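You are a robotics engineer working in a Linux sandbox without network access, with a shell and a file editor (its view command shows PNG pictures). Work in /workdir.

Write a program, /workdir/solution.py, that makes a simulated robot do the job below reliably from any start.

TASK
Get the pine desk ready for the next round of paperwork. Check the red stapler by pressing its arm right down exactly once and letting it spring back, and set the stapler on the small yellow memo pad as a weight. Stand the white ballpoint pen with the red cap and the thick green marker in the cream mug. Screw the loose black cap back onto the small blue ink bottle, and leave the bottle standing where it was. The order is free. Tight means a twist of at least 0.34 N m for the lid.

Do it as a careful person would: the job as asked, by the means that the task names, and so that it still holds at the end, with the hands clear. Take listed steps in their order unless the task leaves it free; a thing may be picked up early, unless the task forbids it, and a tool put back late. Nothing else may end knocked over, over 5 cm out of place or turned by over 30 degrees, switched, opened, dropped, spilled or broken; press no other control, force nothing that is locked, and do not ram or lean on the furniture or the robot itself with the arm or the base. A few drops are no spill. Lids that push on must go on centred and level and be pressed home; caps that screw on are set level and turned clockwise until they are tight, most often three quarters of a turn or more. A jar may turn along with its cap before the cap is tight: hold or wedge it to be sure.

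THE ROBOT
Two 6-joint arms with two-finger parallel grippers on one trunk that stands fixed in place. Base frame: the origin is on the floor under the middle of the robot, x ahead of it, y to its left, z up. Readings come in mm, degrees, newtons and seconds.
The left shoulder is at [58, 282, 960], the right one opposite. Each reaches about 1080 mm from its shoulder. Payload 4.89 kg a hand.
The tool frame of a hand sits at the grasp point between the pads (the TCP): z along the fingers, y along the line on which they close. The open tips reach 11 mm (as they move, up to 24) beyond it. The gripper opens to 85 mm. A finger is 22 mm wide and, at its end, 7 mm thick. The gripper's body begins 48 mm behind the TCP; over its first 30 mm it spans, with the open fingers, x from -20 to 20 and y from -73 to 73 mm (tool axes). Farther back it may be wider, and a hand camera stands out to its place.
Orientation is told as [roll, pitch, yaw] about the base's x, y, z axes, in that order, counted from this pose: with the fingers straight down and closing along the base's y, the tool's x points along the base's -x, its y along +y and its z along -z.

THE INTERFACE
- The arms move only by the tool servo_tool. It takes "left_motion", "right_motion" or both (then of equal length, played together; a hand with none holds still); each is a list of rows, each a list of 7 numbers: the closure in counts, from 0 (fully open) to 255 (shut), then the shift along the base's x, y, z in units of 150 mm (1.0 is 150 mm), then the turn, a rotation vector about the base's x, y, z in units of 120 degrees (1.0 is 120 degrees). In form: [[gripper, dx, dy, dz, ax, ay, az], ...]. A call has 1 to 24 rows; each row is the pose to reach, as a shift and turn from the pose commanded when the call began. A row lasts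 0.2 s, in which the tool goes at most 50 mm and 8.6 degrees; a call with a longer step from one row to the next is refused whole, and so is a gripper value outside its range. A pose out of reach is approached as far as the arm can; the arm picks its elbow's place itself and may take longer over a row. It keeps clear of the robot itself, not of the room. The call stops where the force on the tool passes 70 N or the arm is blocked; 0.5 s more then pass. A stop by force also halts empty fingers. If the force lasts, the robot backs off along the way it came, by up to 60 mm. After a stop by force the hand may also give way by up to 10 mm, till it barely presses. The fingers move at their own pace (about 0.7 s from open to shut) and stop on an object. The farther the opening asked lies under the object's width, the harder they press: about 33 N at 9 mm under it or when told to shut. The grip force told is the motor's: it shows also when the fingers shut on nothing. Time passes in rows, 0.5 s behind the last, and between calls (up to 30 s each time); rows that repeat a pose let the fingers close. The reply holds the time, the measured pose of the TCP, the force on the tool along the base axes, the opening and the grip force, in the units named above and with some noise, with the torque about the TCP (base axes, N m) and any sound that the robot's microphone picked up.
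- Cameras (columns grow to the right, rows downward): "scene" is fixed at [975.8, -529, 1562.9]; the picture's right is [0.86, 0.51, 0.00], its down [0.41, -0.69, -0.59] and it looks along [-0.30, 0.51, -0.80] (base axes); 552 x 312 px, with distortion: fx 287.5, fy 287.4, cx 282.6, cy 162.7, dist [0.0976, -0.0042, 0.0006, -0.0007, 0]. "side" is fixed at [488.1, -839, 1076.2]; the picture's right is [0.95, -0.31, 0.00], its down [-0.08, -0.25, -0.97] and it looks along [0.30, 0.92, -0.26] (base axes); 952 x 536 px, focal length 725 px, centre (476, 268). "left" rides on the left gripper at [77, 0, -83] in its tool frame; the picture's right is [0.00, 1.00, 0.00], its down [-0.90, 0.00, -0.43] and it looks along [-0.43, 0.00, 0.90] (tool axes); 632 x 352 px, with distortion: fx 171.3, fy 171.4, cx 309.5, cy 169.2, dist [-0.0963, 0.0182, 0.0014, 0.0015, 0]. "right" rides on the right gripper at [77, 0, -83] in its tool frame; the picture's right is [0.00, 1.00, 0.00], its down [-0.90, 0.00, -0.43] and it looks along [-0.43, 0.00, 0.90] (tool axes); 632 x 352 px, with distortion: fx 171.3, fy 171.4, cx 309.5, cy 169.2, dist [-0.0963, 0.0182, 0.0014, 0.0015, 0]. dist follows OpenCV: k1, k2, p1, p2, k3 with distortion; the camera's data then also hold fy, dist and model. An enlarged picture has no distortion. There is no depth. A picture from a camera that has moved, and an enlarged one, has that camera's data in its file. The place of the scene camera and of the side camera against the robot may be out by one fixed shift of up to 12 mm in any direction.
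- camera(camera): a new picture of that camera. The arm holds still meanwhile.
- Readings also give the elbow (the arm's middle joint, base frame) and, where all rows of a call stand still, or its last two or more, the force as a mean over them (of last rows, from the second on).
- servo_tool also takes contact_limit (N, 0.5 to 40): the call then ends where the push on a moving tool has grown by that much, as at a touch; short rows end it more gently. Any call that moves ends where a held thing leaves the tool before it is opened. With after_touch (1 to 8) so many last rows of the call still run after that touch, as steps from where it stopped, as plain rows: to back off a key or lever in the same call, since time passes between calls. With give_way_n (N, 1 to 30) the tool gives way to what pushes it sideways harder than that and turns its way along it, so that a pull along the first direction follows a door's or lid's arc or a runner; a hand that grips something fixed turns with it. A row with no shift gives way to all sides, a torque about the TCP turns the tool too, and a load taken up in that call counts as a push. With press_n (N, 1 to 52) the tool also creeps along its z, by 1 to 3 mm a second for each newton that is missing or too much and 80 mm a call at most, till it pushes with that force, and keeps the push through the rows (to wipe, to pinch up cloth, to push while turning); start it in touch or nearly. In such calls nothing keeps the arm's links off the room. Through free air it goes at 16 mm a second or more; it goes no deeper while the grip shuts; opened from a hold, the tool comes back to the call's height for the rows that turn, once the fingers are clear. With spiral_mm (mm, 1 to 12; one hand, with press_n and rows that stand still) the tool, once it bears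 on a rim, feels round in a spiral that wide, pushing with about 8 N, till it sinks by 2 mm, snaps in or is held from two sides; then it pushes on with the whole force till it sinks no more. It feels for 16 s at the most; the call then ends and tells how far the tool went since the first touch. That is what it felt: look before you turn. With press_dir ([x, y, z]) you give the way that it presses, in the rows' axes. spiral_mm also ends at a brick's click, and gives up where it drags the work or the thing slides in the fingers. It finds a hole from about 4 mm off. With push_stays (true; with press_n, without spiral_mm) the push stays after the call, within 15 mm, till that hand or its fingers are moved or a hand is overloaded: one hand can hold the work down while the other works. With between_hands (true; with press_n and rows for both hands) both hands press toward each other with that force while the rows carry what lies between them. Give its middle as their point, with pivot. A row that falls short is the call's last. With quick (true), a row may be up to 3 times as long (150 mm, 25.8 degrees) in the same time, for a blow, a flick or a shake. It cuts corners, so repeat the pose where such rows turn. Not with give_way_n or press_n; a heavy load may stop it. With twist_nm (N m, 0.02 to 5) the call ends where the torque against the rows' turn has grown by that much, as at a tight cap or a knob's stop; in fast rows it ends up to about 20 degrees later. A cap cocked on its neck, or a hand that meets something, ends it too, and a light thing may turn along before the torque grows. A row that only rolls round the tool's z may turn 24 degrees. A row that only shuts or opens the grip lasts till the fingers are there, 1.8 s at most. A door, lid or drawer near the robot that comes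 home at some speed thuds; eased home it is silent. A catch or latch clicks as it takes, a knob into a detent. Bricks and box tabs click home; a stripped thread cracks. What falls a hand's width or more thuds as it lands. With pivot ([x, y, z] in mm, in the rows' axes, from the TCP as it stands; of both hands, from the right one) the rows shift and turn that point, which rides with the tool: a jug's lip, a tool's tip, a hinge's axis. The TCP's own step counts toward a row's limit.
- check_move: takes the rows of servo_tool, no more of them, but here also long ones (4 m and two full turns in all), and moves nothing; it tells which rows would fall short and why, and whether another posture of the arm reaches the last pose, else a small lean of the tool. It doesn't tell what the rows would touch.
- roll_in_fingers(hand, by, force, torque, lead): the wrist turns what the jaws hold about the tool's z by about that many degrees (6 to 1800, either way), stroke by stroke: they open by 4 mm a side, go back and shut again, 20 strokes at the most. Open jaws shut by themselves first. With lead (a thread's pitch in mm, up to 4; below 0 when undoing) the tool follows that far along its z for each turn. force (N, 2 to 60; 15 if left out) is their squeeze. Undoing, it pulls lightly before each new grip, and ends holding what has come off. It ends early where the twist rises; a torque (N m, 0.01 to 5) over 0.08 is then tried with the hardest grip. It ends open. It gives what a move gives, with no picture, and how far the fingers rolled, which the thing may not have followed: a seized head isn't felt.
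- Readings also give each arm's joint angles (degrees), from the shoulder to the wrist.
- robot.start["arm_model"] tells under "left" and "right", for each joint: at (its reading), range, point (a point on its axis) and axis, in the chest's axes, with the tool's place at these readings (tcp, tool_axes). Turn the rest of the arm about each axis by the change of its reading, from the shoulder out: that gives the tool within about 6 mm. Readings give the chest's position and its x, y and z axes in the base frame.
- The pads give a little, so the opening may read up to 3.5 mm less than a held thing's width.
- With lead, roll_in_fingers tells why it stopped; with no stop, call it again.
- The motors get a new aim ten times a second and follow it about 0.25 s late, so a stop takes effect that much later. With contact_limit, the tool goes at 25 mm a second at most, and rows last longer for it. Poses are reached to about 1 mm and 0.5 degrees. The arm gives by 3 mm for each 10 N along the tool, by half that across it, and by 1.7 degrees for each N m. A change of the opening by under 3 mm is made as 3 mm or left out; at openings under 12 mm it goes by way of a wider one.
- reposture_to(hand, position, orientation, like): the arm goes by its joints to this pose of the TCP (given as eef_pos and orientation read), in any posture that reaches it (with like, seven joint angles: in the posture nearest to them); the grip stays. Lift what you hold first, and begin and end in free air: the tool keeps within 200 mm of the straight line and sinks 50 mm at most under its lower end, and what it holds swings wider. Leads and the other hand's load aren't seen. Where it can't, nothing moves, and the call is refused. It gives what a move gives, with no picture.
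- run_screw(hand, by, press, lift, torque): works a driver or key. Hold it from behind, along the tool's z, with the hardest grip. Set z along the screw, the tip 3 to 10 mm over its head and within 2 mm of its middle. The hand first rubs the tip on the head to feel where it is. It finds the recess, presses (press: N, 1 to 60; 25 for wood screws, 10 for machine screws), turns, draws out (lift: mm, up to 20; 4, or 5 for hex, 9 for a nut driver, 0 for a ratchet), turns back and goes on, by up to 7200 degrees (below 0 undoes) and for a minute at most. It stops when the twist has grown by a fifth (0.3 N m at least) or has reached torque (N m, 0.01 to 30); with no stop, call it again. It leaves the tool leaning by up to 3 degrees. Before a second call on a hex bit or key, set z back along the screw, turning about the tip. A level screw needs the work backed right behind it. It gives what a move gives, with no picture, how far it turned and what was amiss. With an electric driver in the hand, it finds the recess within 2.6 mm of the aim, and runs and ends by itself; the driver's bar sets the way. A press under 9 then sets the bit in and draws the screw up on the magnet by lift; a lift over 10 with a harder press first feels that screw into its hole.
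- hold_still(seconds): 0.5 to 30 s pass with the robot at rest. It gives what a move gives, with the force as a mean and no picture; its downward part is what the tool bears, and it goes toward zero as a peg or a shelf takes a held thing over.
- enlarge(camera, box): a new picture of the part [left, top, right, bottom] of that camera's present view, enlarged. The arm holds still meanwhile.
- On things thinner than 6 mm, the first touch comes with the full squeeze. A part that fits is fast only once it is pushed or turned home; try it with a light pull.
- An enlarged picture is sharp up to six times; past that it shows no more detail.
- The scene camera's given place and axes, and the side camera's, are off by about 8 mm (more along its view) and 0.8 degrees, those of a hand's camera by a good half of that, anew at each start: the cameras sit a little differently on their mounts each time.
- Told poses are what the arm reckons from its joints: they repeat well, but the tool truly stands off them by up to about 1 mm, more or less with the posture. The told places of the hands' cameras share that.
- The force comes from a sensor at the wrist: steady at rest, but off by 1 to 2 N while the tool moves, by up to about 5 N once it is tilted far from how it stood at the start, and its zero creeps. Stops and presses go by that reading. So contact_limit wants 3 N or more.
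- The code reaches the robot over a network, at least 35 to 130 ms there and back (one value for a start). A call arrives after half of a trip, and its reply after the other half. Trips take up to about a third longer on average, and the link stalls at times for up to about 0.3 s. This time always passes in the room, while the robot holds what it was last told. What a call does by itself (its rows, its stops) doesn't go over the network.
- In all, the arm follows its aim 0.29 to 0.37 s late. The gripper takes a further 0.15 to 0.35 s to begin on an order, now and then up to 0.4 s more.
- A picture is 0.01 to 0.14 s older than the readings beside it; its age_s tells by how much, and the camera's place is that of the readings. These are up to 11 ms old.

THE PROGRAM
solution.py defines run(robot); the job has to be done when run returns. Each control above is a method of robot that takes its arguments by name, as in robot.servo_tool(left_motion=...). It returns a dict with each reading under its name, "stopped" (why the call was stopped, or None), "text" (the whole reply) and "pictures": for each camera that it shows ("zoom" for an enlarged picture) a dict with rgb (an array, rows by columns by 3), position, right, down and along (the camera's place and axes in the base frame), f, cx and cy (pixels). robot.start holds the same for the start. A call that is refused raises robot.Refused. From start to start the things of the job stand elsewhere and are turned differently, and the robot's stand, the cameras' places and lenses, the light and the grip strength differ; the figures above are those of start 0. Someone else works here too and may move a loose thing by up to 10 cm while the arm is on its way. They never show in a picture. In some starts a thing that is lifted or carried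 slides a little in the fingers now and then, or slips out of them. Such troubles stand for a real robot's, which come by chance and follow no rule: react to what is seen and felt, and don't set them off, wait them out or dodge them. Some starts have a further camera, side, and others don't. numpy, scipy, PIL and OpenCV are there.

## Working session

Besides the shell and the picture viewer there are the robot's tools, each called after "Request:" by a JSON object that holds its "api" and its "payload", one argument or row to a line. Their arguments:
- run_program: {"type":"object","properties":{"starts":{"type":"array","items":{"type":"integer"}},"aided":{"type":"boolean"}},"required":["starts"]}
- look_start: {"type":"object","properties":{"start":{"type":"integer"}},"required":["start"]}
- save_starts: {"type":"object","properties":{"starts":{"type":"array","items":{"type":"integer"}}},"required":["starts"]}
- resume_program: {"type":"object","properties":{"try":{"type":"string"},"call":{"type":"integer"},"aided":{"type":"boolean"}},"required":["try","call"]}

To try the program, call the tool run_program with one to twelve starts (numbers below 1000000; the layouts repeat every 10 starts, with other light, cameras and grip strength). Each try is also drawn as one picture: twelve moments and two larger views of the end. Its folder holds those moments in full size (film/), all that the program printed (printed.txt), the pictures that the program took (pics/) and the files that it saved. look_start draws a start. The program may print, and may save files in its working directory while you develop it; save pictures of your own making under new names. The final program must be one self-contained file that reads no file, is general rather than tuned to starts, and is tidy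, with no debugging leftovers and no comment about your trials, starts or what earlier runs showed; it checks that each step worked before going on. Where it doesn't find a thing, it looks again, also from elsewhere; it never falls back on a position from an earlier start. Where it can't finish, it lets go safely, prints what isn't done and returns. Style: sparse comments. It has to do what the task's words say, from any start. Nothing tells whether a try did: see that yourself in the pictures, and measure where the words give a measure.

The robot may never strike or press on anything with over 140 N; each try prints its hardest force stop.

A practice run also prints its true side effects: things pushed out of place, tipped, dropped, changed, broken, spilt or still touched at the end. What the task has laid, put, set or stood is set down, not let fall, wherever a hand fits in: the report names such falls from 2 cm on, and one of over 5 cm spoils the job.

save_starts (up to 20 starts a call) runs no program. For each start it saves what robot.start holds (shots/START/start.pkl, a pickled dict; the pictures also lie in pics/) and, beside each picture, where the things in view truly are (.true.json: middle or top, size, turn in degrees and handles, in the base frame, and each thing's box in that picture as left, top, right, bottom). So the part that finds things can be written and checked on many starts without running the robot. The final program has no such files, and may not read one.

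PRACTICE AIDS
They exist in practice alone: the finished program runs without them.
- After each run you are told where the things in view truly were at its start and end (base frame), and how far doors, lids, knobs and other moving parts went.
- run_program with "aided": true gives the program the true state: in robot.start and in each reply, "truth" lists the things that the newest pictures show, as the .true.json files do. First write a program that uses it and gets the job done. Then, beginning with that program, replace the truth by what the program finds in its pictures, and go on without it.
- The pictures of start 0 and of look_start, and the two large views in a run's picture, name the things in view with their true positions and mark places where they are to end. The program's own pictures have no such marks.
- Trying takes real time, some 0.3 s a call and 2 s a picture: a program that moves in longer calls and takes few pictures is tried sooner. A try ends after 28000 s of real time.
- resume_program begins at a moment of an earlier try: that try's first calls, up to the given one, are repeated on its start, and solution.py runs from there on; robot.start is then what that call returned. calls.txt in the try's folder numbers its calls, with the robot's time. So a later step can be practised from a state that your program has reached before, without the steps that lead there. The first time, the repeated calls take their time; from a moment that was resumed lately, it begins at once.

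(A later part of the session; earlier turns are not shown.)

```bash
cd /workdir && ls && cat src/1_arm.py && cat src/2_view.py
```

```text
M.pkl
dev
lg
mont
off.py
pics
runs
shots
solution.py
src
start0
t1.py
t2.py
t3.py
t4.py
truth.py
v
"""Tidy the desk: cap the ink bottle, check and place the stapler, stand two pens in the mug.

Lengths are in mm and angles in degrees, in the base frame unless named otherwise.
"""
import copy
import itertools
from collections import namedtuple

import cv2
import numpy as np
from scipy import ndimage
from scipy.optimize import least_squares
from scipy.spatial.transform import Rotation

UP = np.array([0.0, 0.0, 1.0])
DOWN = np.diag([-1.0, 1.0, -1.0])
CAMERA = np.array([77.0, 0.0, -83.0])
MAX_STRETCH = 803.0
MAX_ROLL = 165.0

Pose = namedtuple("Pose", "p R")


class Failed(Exception):
    """A step did not work out; it may be tried again after a new look."""


def unit(v):
    return np.asarray(v, float) / max(np.linalg.norm(v), 1e-9)


def wrap(angle):
    return (angle + 180.0) % 360.0 - 180.0


def heading(yaw):
    return np.array([np.cos(np.radians(yaw)), np.sin(np.radians(yaw)), 0.0])


def bearing(v):
    return np.degrees(np.arctan2(v[1], v[0]))


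def apart(a, b):
    return float(np.hypot(a[0] - b[0], a[1] - b[1]))


def turn(axis, angle):
    return cv2.Rodrigues(unit(axis) * np.radians(angle))[0]


def rotvec(R):
    return Rotation.from_matrix(R).as_rotvec(degrees=True)


def attitude(yaw, tilt=0.0):
    """Fingers down and tilted toward the heading yaw; the camera trails behind them."""
    return turn(UP, yaw) @ turn([0, 1, 0], -tilt) @ DOWN


def raised(pose, dz):
    return Pose(pose.p + UP * dz, pose.R)


def swung(pose, centre, angle):
    Q = turn(UP, angle)
    return Pose(centre + Q @ (pose.p - centre), Q @ pose.R)


def tip_reach(opening):
    return float(np.interp(opening, [0, 15, 30, 42, 60, 85], [23.7, 23.7, 23.2, 22.0, 18.4, 10.6]))


class Arm:
    """One arm: its kinematics, the pose last commanded and the latest readings."""

    def __init__(self, robot, side):
        self.robot, self.side = robot, side
        self.sign = 1.0 if side == "left" else -1.0
        model = robot.start["arm_model"][side]
        points, axes = np.array(model["point"]), np.array(model["axis"])
        self.base = points[0] + robot.start["chest position"]
        self.offset = (points[5] - points[0]) @ axes[1]
        self.wrist_link = abs((points[6] - points[5]) @ axes[5])
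        self.hand_length = abs((model["tcp"] - points[5]) @ axes[6])
        self.read(robot.start)
        self.pose = self.measured
        self.opening = self.width
        self.mount = np.zeros(6)

    def read(self, reply):
        def get(name):
            return np.array(reply[f"{self.side}_{name}"], float)

        R = Rotation.from_euler("xyz", get("orientation"), degrees=True).as_matrix() @ DOWN
        self.measured = Pose(get("eef_pos"), R)
        self.force, self.moment, self.width = get("contact_force"), get("moment"), float(get("width"))

    def wrist(self, pose):
        """The wrist's centre, the normal of the arm's plane and the axis of the last but one joint."""
        centre = pose.p - self.hand_length * pose.R[:, 2]
        skew = np.degrees(np.arcsin(np.clip(self.offset / apart(centre, self.base), -1, 1)))
        normal = heading(bearing(centre - self.base) - skew + 90.0)
        return centre, normal, unit(np.cross(pose.R[:, 2], normal))

    def roll(self, pose):
        axis = self.wrist(pose)[2]
        return bearing([-axis @ pose.R[:, 0], -axis @ pose.R[:, 1]])

    def reaches(self, *poses):
        for pose in poses:
            centre, normal, axis = self.wrist(pose)
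            stretch = np.linalg.norm(centre - self.wrist_link * axis - self.offset * normal - self.base)
            if not 300 < stretch < MAX_STRETCH or abs(self.roll(pose)) > MAX_ROLL or abs(normal @ pose.R[:, 2]) > 0.9:
                return False
        return True

    def path(self, start, end, step=45.0, swing=8.0):
        """Poses along a straight line, rolling the way round that the last joint allows."""
        z0, z1 = start.R[:, 2], end.R[:, 2]
        axis = np.cross(z0, z1)
        lean = bearing([z0 @ z1, np.linalg.norm(axis)])
        x = (turn(axis, lean) @ start.R).T @ end.R[:, 0]
        by_joint = self.roll(end) - self.roll(start)
        spin = by_joint + wrap(-bearing(x) - by_joint)
        count = int(np.ceil(max(np.linalg.norm(end.p - start.p) / step, np.hypot(lean, spin) / swing, 1)))
        return [Pose(start.p + (end.p - start.p) * t, turn(axis, lean * t) @ turn(-z0, spin * t) @ start.R)
                for t in np.arange(1, count + 1) / count]

    def follow(self, poses, **limits):
        """Play the poses; returns why the motion was stopped, or None."""
        counts = float(np.clip(round(255 - 3 * self.opening), 0, 255))
        for first in range(0, len(poses), 24):
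            part, start = poses[first:first + 24], self.pose
            rows = [[counts, *((q.p - start.p) / 150).tolist(), *(rotvec(q.R @ start.R.T) / 120).tolist()] for q in part]
            reply = self.robot.servo_tool(**{f"{self.side}_motion": rows}, **limits)
            self.read(reply)
            if reply["stopped"] or "out of reach" in reply["text"]:
                self.pose = self.measured
                return reply["stopped"] or "out of reach"
            self.pose = part[-1]
        return None

    def move(self, *goals, step=45.0, swing=8.0):
        legs = zip((self.pose, *goals), goals)
        stopped = self.follow([q for a, b in legs for q in self.path(a, b, step, swing)] + [goals[-1]])
        if stopped:
            raise Failed(f"the {self.side} arm was stopped: {stopped}")

    def feel(self, goal, force=4.0, step=4.0):
        """Go slowly toward the goal; returns whether something was touched on the way."""
        stopped = self.follow(self.path(self.pose, goal, step), contact_limit=force)
        if stopped and "as much as was asked" not in stopped:
            raise Failed(f"the {self.side} arm was stopped: {stopped}")
        return bool(stopped)

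    def settle(self, goal, within=0.35):
        """Reach the goal in free air and trim away what the servo leaves over."""
        self.move(goal, step=20.0)
        for _ in range(3):
            if np.linalg.norm(self.measured.p - goal.p) < within:
                break
            self.pose = self.measured
            self.move(goal)

    def jaws(self, opening):
        self.opening = opening
        self.follow([self.pose])


PINE = np.array([160.0, 102.0, 58.0])
AREA = ((480.0, -880.0), (1160.0, 880.0))


def blur(image, sigma):
    return cv2.GaussianBlur(image.astype(np.float32), (0, 0), sigma)


def disc(radius):
    return cv2.getStructuringElement(cv2.MORPH_ELLIPSE, (2 * int(radius) + 1,) * 2)


def grid(cell, z):
    """Points of a level plane over the space ahead of the robot."""
    x, y = np.meshgrid(*(np.arange(low, high, cell) for low, high in zip(*AREA)), indexing="ij")
    return np.dstack([x, y, np.full_like(x, z)])


def sample(plane, cell, points, order=1):
    index = np.moveaxis((points[..., :2] - AREA[0]) / cell, -1, 0)
    return ndimage.map_coordinates(plane, index, order=order, mode="nearest")


class View:
    """An enlarged picture from a hand's camera, sorted into colours."""

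    def __init__(self, picture, mount, gain):
        self.raw = np.asarray(picture["rgb"])
        self.f = picture["f"]
        self.centre = np.array([picture["cx"], picture["cy"]]) - 0.5
        self.told = Pose(np.array(picture["position"]), np.column_stack([picture[k] for k in ("right", "down", "along")]))
        self.correct(mount)
        self.balance(gain)

    def correct(self, mount):
        self.eye = self.told.p + self.told.R @ mount[:3]
        self.R = self.told.R @ turn(mount[3:6], np.linalg.norm(mount[3:6]))

    def balance(self, gain):
        self.rgb = blur(self.raw * gain, 0.7)
        hue, sat, val = cv2.split(cv2.cvtColor(self.rgb, cv2.COLOR_RGB2HSV))
        hue = (hue + 60) % 360 - 60
        warmth = self.rgb[..., 0] - self.rgb[..., 2]
        pine = (hue > 9) & (hue < 38) & (sat > 0.43) & (warmth > 30)
        glare = (hue > -5) & (hue < 27) & (sat > 0.14) & (sat <= 0.43) & (val > 125)
        yellow = (hue > 39) & (hue < 65) & (sat > 0.48) & (val > 70)
        self.masks = {
            "pine": pine,
            "other": ~(pine | glare),
            "desk": pine | glare | yellow,
            "red": (hue > -25) & (hue < 8) & (sat > 0.43) & (warmth > 18),
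            "yellow": yellow,
            "green": (hue > 72) & (hue < 175) & (sat > 0.22) & (sat * val > 12),
            "blue": (hue > 208) & (hue < 265) & (sat > 0.3) & (warmth < -12),
            "dark": (self.rgb[..., :2].max(2) < 105) & (warmth < 38) & (val < 150),
            "cream": (sat < 0.42) & (((hue > 30) & (hue < 100)) | (sat < 0.12)),
            "white": (sat < 0.27) & (val > 110) & (~glare | (sat < 0.18)),
        }

    def project(self, points):
        local = (points - self.eye) @ self.R
        return self.centre + self.f * local[..., :2] / np.maximum(local[..., 2:], 1.0)

    def shows(self, points):
        pixels = self.project(points)
        return ((pixels >= 0) & (pixels <= np.array(self.raw.shape[1::-1]) - 1)).all(-1)

    def locate(self, pixels, z):
        rays = (np.asarray(pixels, float) - self.centre) / self.f @ self.R[:, :2].T + self.R[:, 2]
        return self.eye + rays * (z - self.eye[2]) / np.minimum(rays[..., 2:], -1e-3)

    def flatten(self, image, plane):
        return cv2.remap(image.astype(np.float32), self.project(plane).astype(np.float32), None, cv2.INTER_LINEAR)

    def grain(self, cell, z):
        """The wood's grain as seen from straight above, and where it is seen well."""
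        plane = grid(cell, z)
        soft = max(0.3 * cell * self.f / (self.eye[2] - z), 0.3)
        pine = np.uint8(self.flatten(blur(self.masks["pine"], soft), plane) > 0.99)
        pine = cv2.erode(pine, disc(4 / cell))
        warmth = np.log(np.maximum(self.rgb @ np.float32([0.5, 0.5, -1]), 5))
        warmth = pine * self.flatten(blur(warmth, soft), plane)
        fine, broad = (blur(warmth, s) / (blur(pine, s) + 1e-6) for s in (1.0, 4.0))
        near = np.linalg.norm(plane - self.eye, axis=2) < 1.7 * (self.eye[2] - z)
        return np.tanh(8.0 * (fine - broad), dtype=float), near & (cv2.erode(pine, disc(2)) > 0)


def rough_height(views):
    """The height at which the views agree best on the desk's grain."""
    def agreement(z):
        planes = np.array([np.prod(view.grain(6.0, z), axis=0) for view in views])
        return (planes.sum(0) ** 2).sum() / ((planes ** 2).sum() + 1e-6)

    lowest = min(view.eye[2] for view in views)
    return max(np.arange(lowest - 420, lowest - 130, 8.0), key=agreement)


def calibrate(views, z, felt):
    """Find how the camera sits on its mount by matching the grain across the views.

    Also returns the desk's height, which stays as given where it was felt.
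    """
    guess = first = np.r_[np.zeros(6), z]
    prior = np.array([0.01] * 3 + [0.1] * 3 + [10.0 if felt else 0.0])
    for cell in (6.0, 3.0, 1.5, 1.0):
        planes, valid = map(np.array, zip(*(view.grain(cell, guess[6]) for view in views)))
        mean = (planes * valid).sum(0) / np.maximum(valid.sum(0), 1)
        worth = np.hypot(*np.gradient(mean)) * np.maximum(valid.sum(0) - 1, 0)
        chosen = worth > np.quantile(worth, 1 - min(12000 / worth.size, 0.2))
        points, valid, level = grid(cell, 0.0)[chosen], valid[:, chosen], guess[6]
        before = [copy.copy(view) for view in views]

        def misfit(trial):
            values = []
            for view, old, plane in zip(views, before, planes):
                view.correct(trial)
                values.append(sample(plane, cell, old.locate(view.project(points + UP * trial[6]), level)))
            values = np.array(values)
            return np.r_[(values - (values * valid).sum(0) / valid.sum(0))[valid], cell * prior * (trial - first)]

        guess = least_squares(misfit, guess, loss="soft_l1", f_scale=0.08, ftol=1e-4, max_nfev=15,
                              x_scale=[1, 1, 1, 0.2, 0.2, 0.2, 1]).x
        for view in views:
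            view.correct(guess)
    return guess[:6], guess[6]
```

```bash
cd /workdir && cat src/3_things.py && cat dev/shim.py && cat off.py && cat lg
```

```text
PEN_LENGTH = 138.0
MUG_HEIGHT, MUG_FLOOR, MUG_BORE = 95.0, 7.0, 35.0
BOTTLE_HEIGHT, BOTTLE_WIDTH = 53.0, 44.0
CAP_HEIGHT, CAP_WIDTH = 11.0, 30.0
PAD_HEIGHT = 8.0
STAPLER_WIDTH = 40.0

# parts: convex pieces with their colours (None: any). A thing is noticed by a patch of its colour that is at least
# core in radius and lies about its anchor; it is tried in so many turns and has to score at least least.
Shape = namedtuple("Shape", "parts colour core anchor turns least")
Thing = namedtuple("Thing", "name p R score")


def lathe(*profile):
    """Points of a round body about z, from pairs of height and radius."""
    return np.array([r * heading(a) + z * UP for z, r in profile for a in range(0, 360, 12)])


def rod(height, *profile):
    return lathe(*profile)[::2, [2, 0, 1]] + height * UP


def prism(half_width, *outline):
    return np.array([(x, y, z) for x, z in outline for y in (-half_width, half_width)], float)


def box(x0, x1, half_width, z0, z1):
    return prism(half_width, (x0, z0), (x1, z0), (x0, z1), (x1, z1))


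SHAPES = {
    "stapler": Shape([(None, box(-67.5, 67.5, 20, 0, 4)), ("red", box(-66, 66, 18.5, 4, 11)),
                      ("red", box(42, 65, 17, 10, 34)),
                      ("red", prism(16, (-62, 36), (-62, 52), (-40, 56), (58, 38), (58, 22)))],
                     "red", 0, (0, 0, 30), 12, 0.7),
    "pad": Shape([("yellow", box(-37.5, 37.5, 50, 7, 8)), (None, box(-37.5, 37.5, 50, 0, 8))],
                 "yellow", 0, (0, 0, 8), 12, 0.68),
    "pen": Shape([("red", rod(4.6, (-69, 2.5), (-63, 4.6), (-20, 4.6))),
                  ("white", rod(4.6, (-19, 4.2), (53, 4.2), (68, 1)))],
                 "red", 0, (-44, 0, 5), 36, 0.5),
    "marker": Shape([("green", rod(7, (-69, 3.5), (-62, 7.2), (-18, 7.2))),
                     ("green", rod(7, (-18, 6.4), (53, 6.4), (69, 1)))],
                    "green", 0, (-4, 0, 7), 24, 0.62),
    "mug": Shape([("other", lathe((0, 38), (95, 39))), ("cream", lathe((95, 39))),
                  ("other", prism(5.5, (39, 86), (62, 86), (77, 68), (77, 45), (60, 25), (39, 22)))],
                 "cream", 18, (0, 0, 75), 16, 0.78),
    "bottle": Shape([("dark", lathe((28, 22), (31, 22), (41, 14.5))), ("dark", lathe((41, 12), (53, 12))),
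                     ("other", lathe((0, 20.5), (2, 22), (31, 22)))],
                    "blue", 0, (0, 0, 33), 1, 0.7),
    "cap": Shape([("dark", lathe((0, 15), (11, 15)))], "dark", 7, (0, 0, 6), 1, 0.68),
}


def points_of(thing):
    return np.vstack([points for _, points in SHAPES[thing.name].parts]) @ thing.R.T + thing.p


def fill(size, pixels):
    hull = cv2.convexHull(np.int32(np.round(pixels * 16)))
    return cv2.fillConvexPoly(np.zeros(size, np.uint8), hull, 1, shift=4)


def match(view, thing):
    """How well the picture's colours fill the thing's outline and stop there, and how much desk lies round it."""
    parts = [(colour, view.project(points @ thing.R.T + thing.p)) for colour, points in SHAPES[thing.name].parts]
    rim = int(np.clip(8.0 * view.f / np.linalg.norm(thing.p - view.eye), 4, 24))
    pixels = np.vstack([outline for _, outline in parts])
    low, high = np.int64(pixels.min(0)) - rim - 1, np.int64(pixels.max(0)) + rim + 2
    if max(high - low) > 900:
        return 0.0, 0.0
    size, shift = tuple((high - low).tolist()), np.float32([[1, 0, -low[0]], [0, 1, -low[1]]])

    def seen(colour):
        return cv2.warpAffine(view.masks[colour].view(np.uint8), shift, size, flags=cv2.INTER_NEAREST)

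    drawn = {}
    for colour, outline in parts:
        drawn[colour] = drawn.get(colour, 0) | fill(size[::-1], outline - low)
    whole = np.bitwise_or.reduce(list(drawn.values()))
    ring = cv2.dilate(whole, np.ones((2 * rim + 1,) * 2, np.uint8)) - whole
    drawn.pop(None, None)
    score, count = 1.0, cv2.countNonZero
    for colour, inside in drawn.items():
        mask = seen(colour)
        score *= count(mask & inside) / (count(inside) + count(mask & ring) + 1e-6)
    return score ** (1 / len(drawn)), count(ring & seen("desk")) / count(ring)


def climb(value, start, moves, steps):
    """Pattern search along the moves for the highest value; returns it and where it lies."""
    at, best = np.array(start, float), value(start)
    for step in steps:
        for _ in range(6):
            was = best
            for change in np.r_[moves, -moves] * step:
                trial = value(at + change)
                if trial > best:
                    at, best = at + change, trial
            if best == was:
                break
    return best, at


def detect(view, name, z):
    """The places where the view shows the thing standing at height z, best first."""
    shape = SHAPES[name]
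    anchor = np.array(shape.anchor, float)

    def placed(q, score=0.0):
        return Thing(name, np.array([q[0], q[1], z]), turn(UP, q[2]), score)

    def value(q):
        return match(view, placed(q))[0]

    def refined(q, steps):
        moves = turn(UP, q[2]).T * [1, 1, 1.2]
        return climb(value, q, moves if shape.turns > 1 else moves[:2], steps)

    mask = cv2.morphologyEx(view.masks[shape.colour].view(np.uint8), cv2.MORPH_CLOSE, disc(1))
    mask = cv2.morphologyEx(mask, cv2.MORPH_OPEN, disc(shape.core * view.f / (view.eye[2] - z)))
    _, _, stats, centres = cv2.connectedComponentsWithStats(mask)
    yaws = np.arange(0, 360, 360 / shape.turns)
    seeds = []
    for area, spot in zip(stats[1:, cv2.CC_STAT_AREA], view.locate(centres[1:], z + anchor[2])):
        if 60 < area * (np.linalg.norm(spot - view.eye) / view.f) ** 2 < 60000 and apart(spot, view.eye) < 500:
            seeds.append(max(([*(spot - turn(UP, yaw) @ anchor)[:2], yaw] for yaw in yaws), key=value))
    found = []
    for seed in sorted(seeds, key=value)[-3:]:
        score, q = refined(seed, (6, 3))
        if score < shape.least - 0.2:
            continue
        others = sorted((q + UP * yaw for yaw in yaws[1:]), key=value)[-1:]
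        score, q = max((refined(start, (4, 2, 1, 0.5, 0.25)) for start in [q, *others]), key=lambda fit: fit[0])
        if score >= shape.least and match(view, placed(q))[1] > 0.35:
            found.append(placed(q, score))
    return sorted(found, key=lambda thing: -thing.score)


def detect_across(views, name, z):
    """The place of the thing on which most views agree, or None."""
    found = [thing for view in views for thing in detect(view, name, z)]

    def support(thing):
        showing = sum(view.shows(points_of(thing)).all() for view in views)
        excess = [other.score - SHAPES[name].least for other in found if apart(other.p, thing.p) < 8]
        return sum(excess) / (max(showing, len(excess)) + 1) + 0.01 * thing.score

    return max(found, key=support, default=None)

# ---- development shim
import pickle as _pk, builtins as _b, time as _t
_log=open('log.txt','w'); _REC=[]; _S={'truth':{}, 'n':0, 'clock':0}
np.set_printoptions(precision=1,suppress=True,linewidth=200)
def log(*a): _b.print(f"[{_S['n']} {_S['clock']:.0f}]",*[round(float(x),2) if isinstance(x,(float,np.floating)) else x for x in a],file=_log,flush=True)
class _Spy:
    def __init__(s,r):
        s._r=r; s.start=r.start; s.Refused=r.Refused; s._see(r.start)
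    def _see(s,r):
        for t in r.get('truth') or []: _S['truth'][t['name']+('_top' if 'top' in t else '')]=t
        _S['clock']=r.get('clock',_S['clock'])
    def __getattr__(s,n):
        f=getattr(s._r,n)
        def g(**k):
            r=f(**k); _S['n']+=1; s._see(r)
            ex=[l for l in r['text'].split('\n') if not l.startswith(('left_','right_','chest','clock')) and 'joints allow' not in l and 'as much as was asked' not in l]
            if ex and n not in('camera','enlarge'): log('  !',n,[e[:200] for e in ex])
            return r
        return g
def _keep(pic,side,pose,tag):
    d=dict(pic); d['png']=cv2.imencode('.png',d.pop('rgb'))[1]
    _REC.append(dict(pic=d,side=side,pose=tuple(pose),tag=tag,truth=dict(_S['truth']),n=_S['n']))
def _dump(): _pk.dump(_REC,open('rec.pkl','wb'))
import glob,pickle,sys,time
for f in sorted(glob.glob('/workdir/src/*.py')): exec(compile(open(f).read(),f,'exec'))
np.set_printoptions(precision=2,suppress=True,linewidth=200)
def load(d):
    P=pickle.load(open(f'/workdir/runs/{d}/rec.pkl','rb'))
    for p in P: p['pic']['rgb']=cv2.imdecode(p['pic']['png'],1)
    return P
def sheet(ims,n,size,name='/workdir/v/b.png'):
    ims=[cv2.resize(i,size,interpolation=cv2.INTER_AREA) for i in ims]; ims+=[ims[0]*0]*(-len(ims)%n)
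    cv2.imwrite(name,np.vstack([np.hstack(ims[i:i+n]) for i in range(0,len(ims),n)])[...,::-1])
TN=dict(stapler=('stapler',90),pad=('memo pad',90),pen=('ballpoint pen',0),marker=('marker',-90),mug=('mug_top',0),bottle=('ink bottle',0),cap=('lid',0))
def true(T,n):
    t=T[TN[n][0]]; z=T['memo pad']['foot_top_z'][0]
    return Thing(n,np.array([*(t.get('centre') or t['top'])[:2],z],float),turn(UP,t['yaw']+TN[n][1]),1)
def draw(v,things,col=(0,255,255),im=None):
    im=v.raw.copy() if im is None else im
    for t in things:
        if t is None: continue
        for c,p in SHAPES[t.name].parts: cv2.polylines(im,[cv2.convexHull(np.int32(v.project(p@t.R.T+t.p)*16))],True,col,1,cv2.LINE_AA,4)
    return im
#!/bin/bash
d=$(ls -d /workdir/runs/* | tail -${1:-1} | head -1); echo $d
grep -v "'position'" $d/log.txt | sed -E "s/\"(left|right) joints allow[^\"]*\"//; s/'//g; s/\.0\b//g; s/ +/ /g; s/foot_top_z/z/g; s/centre/c/g" | cut -c1-330; tail -5 $d/printed.txt
```

```bash
cd /workdir && cat t1.py && echo ------- && cat t3.py && echo ------ && cat dev/e5.py && echo ----- && ls runs
```

```text
from off import *
M={}
for s in (0,2,3,4,5,6,7,8,9):
    P=load(f'007_start{s}')
    for side in('left','right'):
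        V=[View(p['pic'],np.zeros(6),1) for p in P if p['side']==side and p['tag']=='survey']
        g=PINE/np.median(np.concatenate([v.rgb[v.masks['pine']] for v in V]),0)
        for v in V: v.balance(g)
        z0=P[0]['truth']['lid']['foot_top_z'][0]
        t=time.time(); zr=rough_height(V); m,z=calibrate(V,zr,False); t=time.time()-t
        V=[View(p['pic'],np.zeros(6),g) for p in P if p['side']==side]
        m2,z2=calibrate(V[2:],zr,False); M[s,side]=m2,g,z2
        print(s,side,m,m2-m,np.array([zr,z,z2])-z0,round(t,1))
        if s==3 and side=='left':
            for v in V: v.correct(m2)
            G=[np.prod(v.grain(1.,z2),0)[230:560,700:1250] for v in V]
            sheet([np.uint8(np.clip(np.dstack([G[a],G[b],G[b]])*200+128,0,255)) for a,b in((1,2),(2,3),(1,4),(3,6))],2,(660,396))
pickle.dump(M,open('M.pkl','wb'))
-------
from off import *
M=pickle.load(open('M.pkl','rb')); ims=[]; E={}; S={}
t0=time.time()
for s in (0,2,3,4,5,6,7,8,9):
    P=load(f'007_start{s}')
    for i,p in enumerate(P):
        m,g,z=M[s,p['side']]; v=View(p['pic'],m,g)
        for n in SHAPES:
            if p['tag']!='survey' and not TN[n][0].startswith(p['tag']): continue
            d=detect(v,n,z); t=true(p['truth'],n)
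            u=v.project(points_of(t)); inside=(u>0).all() and (u<[632,350]).all()
            if p['tag']!='survey':
                if s==2: ims.append(draw(v,[d]))
                if d is None: print('MISS',s,n,match(v,t)); continue
                E.setdefault(n,[]).append([*(d.p-t.p)[:2],wrap(bearing(d.R[:,0])-bearing(t.R[:,0]))*(SHAPES[n].turns>1),d.score])
            elif d is None:
                if inside: print('miss',s,i,n,np.array(match(v,t)))
            elif apart(d.p,t.p)>10: print('false',s,i,n,d.p-t.p,round(d.score,2))
            else: S.setdefault(n,[]).append(d.score)
for n,e in E.items(): print(n,np.array(e).T,np.percentile(S[n],[0,10,50,100]),len(S[n]))
print(time.time()-t0)
sheet(ims,3,(632,352))
------
def run(robot):
    robot=_Spy(robot)
    L,R=Arm(robot,'left'),Arm(robot,'right')
    def snap(a,tag,box=None):
        if box: p=robot.enlarge(camera=a.side,box=box)['pictures']['zoom']
        else: p=robot.camera(camera=a.side)['pictures'][a.side]
        _keep(p,a.side,a.measured,tag); return p
    def park(a): a.move(Pose(np.array([600,a.sign*420,1020.]),attitude(0)))
    park(R)
    for a in (L,R):
        s=a.sign
        for x,y,z,yaw,tilt in ((830,470,1000,0,0),(820,240,1000,0,0),(790,20,1000,0,5),(790,130,980,75,15),(800,300,980,-80,15)):
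            q=Pose(np.array([x,s*y,z],float),attitude(s*yaw,tilt)); log(a.reaches(q),a.roll(q)); a.move(q); log(a.measured.p)
            snap(a,'survey',[136,0,492,198])
        for n in (('ink bottle','lid','memo pad','stapler') if a is L else ('ballpoint pen','mug','marker')):
            c=np.array(_S['truth'][n]['centre'],float); z0=_S['truth'][n]['foot_top_z'][0]
            yaw=bearing(c-a.base)
            for tilt,ob in ((0,5),(0,15),(10,20),(20,30)):
                Rm=attitude(yaw,tilt); eye=np.array([*c[:2],z0+260])-heading(yaw)*(z0+260-c[2])*np.tan(np.radians(ob))
                q=Pose(eye-Rm@CAMERA,Rm)
                if a.reaches(q): break
            log(n,tilt,ob); a.move(q)
            v=169+171*np.tan(np.radians(ob-tilt-25.5)); h=40 if n in('lid','ink bottle') else 75
            snap(a,n,[int(310-h*1.795),int(v-h),int(310+h*1.795),int(v+h)])
        park(a)
    _dump()
-----
002_start0
003_start0
004_start0
005_start0
006_start0
007_start0
007_start1
007_start2
007_start3
007_start4
007_start5
007_start6
007_start7
007_start8
007_start9
```

View /workdir/start0/pics/000_side.png

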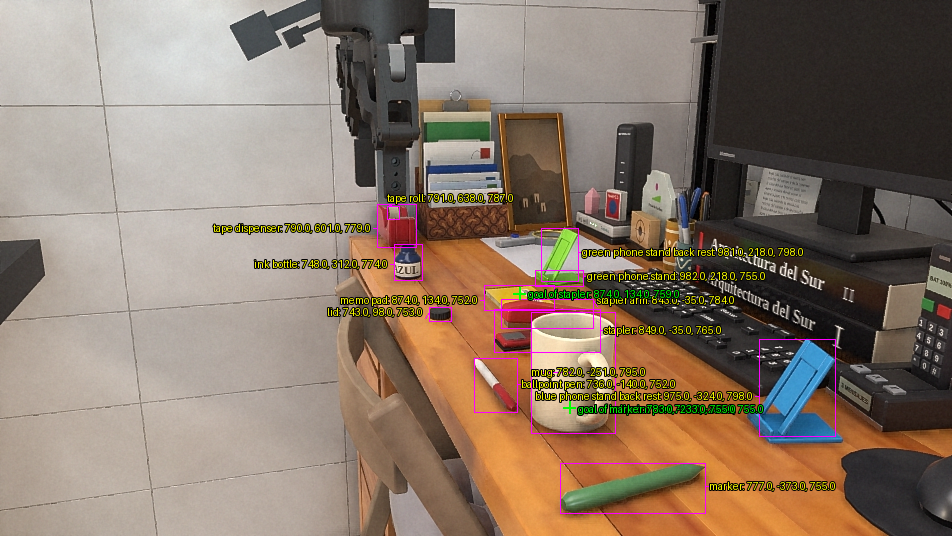

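View /workdir/start0/pics/000_scene.png

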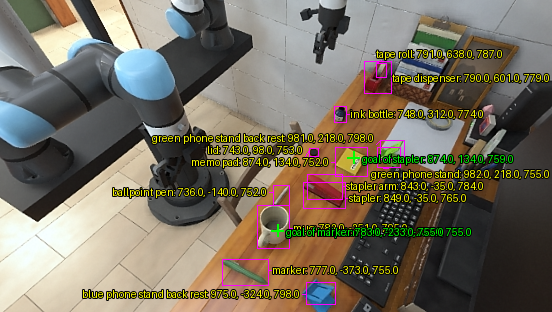

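```bash
cd /workdir && cat truth.py; python3 truth.py 2>/dev/null | head -60; cat shots/0/pics/*scene.true.json | head -c 2500
```

```text
import json,glob,pickle
def truth(s):
    T={}
    for f in glob.glob(f'/workdir/shots/{s}/pics/*.true.json'):
        for t in json.load(open(f))['things']:
            n=t['name']+('_top' if 'top' in t else '')
            T[n]=t
    return T
def start(s): return pickle.load(open(f'/workdir/shots/{s}/start.pkl','rb'))
{"time_s": 0.0, "things": [{"name": "stapler arm", "centre": [843.0, -35.0, 784.0], "handles": [[804.0, -34.0, 803.0]], "moves": "turns", "axis": [-0.03, -1.0, 0.0], "pivot": [901.0, -36.0, 772.0], "now": -0.0, "shut_open": [0.0, 7.0], "box": [307, 174, 342, 199]}, {"name": "stapler", "centre": [849.0, -35.0, 765.0], "size": [40.0, 135.0, 34.0], "yaw": -92.0, "tilt": 0, "foot_top_z": [748.0, 782.0], "box": [303, 182, 345, 208]}, {"name": "memo pad", "centre": [874.0, 134.0, 752.0], "size": [100.0, 75.0, 8.0], "yaw": -92.0, "tilt": 0, "foot_top_z": [748.0, 756.0], "box": [335, 147, 367, 176]}, {"name": "ballpoint pen", "centre": [736.0, -140.0, 752.0], "size": [9.0, 11.0, 138.0], "yaw": 88.0, "tilt": 90, "foot_top_z": [748.0, 757.0], "box": [273, 185, 289, 205]}, {"name": "mug", "top": [783.0, -233.0, 755.0], "size": [51.0, 51.0], "yaw": -92.0}, {"name": "marker", "centre": [777.0, -373.0, 755.0], "size": [17.0, 138.0, 14.0], "yaw": 96.0, "tilt": 0, "foot_top_z": [748.0, 762.0], "box": [222, 259, 268, 285]}, {"name": "ink bottle", "centre": [748.0, 312.0, 774.0], "size": [44.0, 44.0, 53.0], "yaw": -30.0, "tilt": 0, "foot_top_z": [748.0, 801.0], "box": [334, 106, 346, 122]}, {"name": "mug", "centre": [782.0, -251.0, 795.0], "size": [116.0, 78.0, 95.0], "yaw": -92.0, "tilt": 0, "foot_top_z": [748.0, 843.0], "handles": [[781.0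, -304.0, 803.0]], "box": [257, 205, 289, 248]}, {"name": "lid", "centre": [743.0, 98.0, 753.0], "size": [30.0, 30.0, 11.0], "yaw": -92.0, "tilt": 0, "foot_top_z": [748.0, 759.0], "box": [309, 148, 318, 156]}, {"name": "green phone stand back rest", "centre": [981.0, 218.0, 798.0], "handles": [[995.0, 218.0, 825.0]], "moves": "turns", "axis": [0.03, 1.0, 0.0], "pivot": [960.0, 219.0, 756.0], "now": 27.0, "shut_open": [10.0, 84.0], "box": [380, 140, 404, 159]}, {"name": "green phone stand", "centre": [982.0, 218.0, 755.0], "size": [54.0, 70.0, 14.0], "yaw": -92.0, "tilt": 0, "foot_top_z": [748.0, 762.0], "box": [377, 147, 400, 167]}, {"name": "tape dispenser", "centre": [790.0, 601.0, 779.0], "size": [52.0, 148.0, 63.0], "yaw": 178.0, "tilt": 0, "foot_top_z": [748.0, 811.0], "box": [364, 61, 391, 93]}, {"name": "blue phone stand back rest", "centre": [975.0, -324.0, 798.0], "handles": [[988.0, -328.0, 825.0]], "moves": "turns", "axis": [0.29, 0.96, 0.0], "pivot": [954.0, -317.0, 756.0], "now": 27.0, "shut_open": [10.0, 84.0], "box": [306, 282, 335, 304]}, {"name": "tape roll", "centre": [791.0, 638.0, 787.0], "size": [56.0, 56.0, 19.0], "y
```

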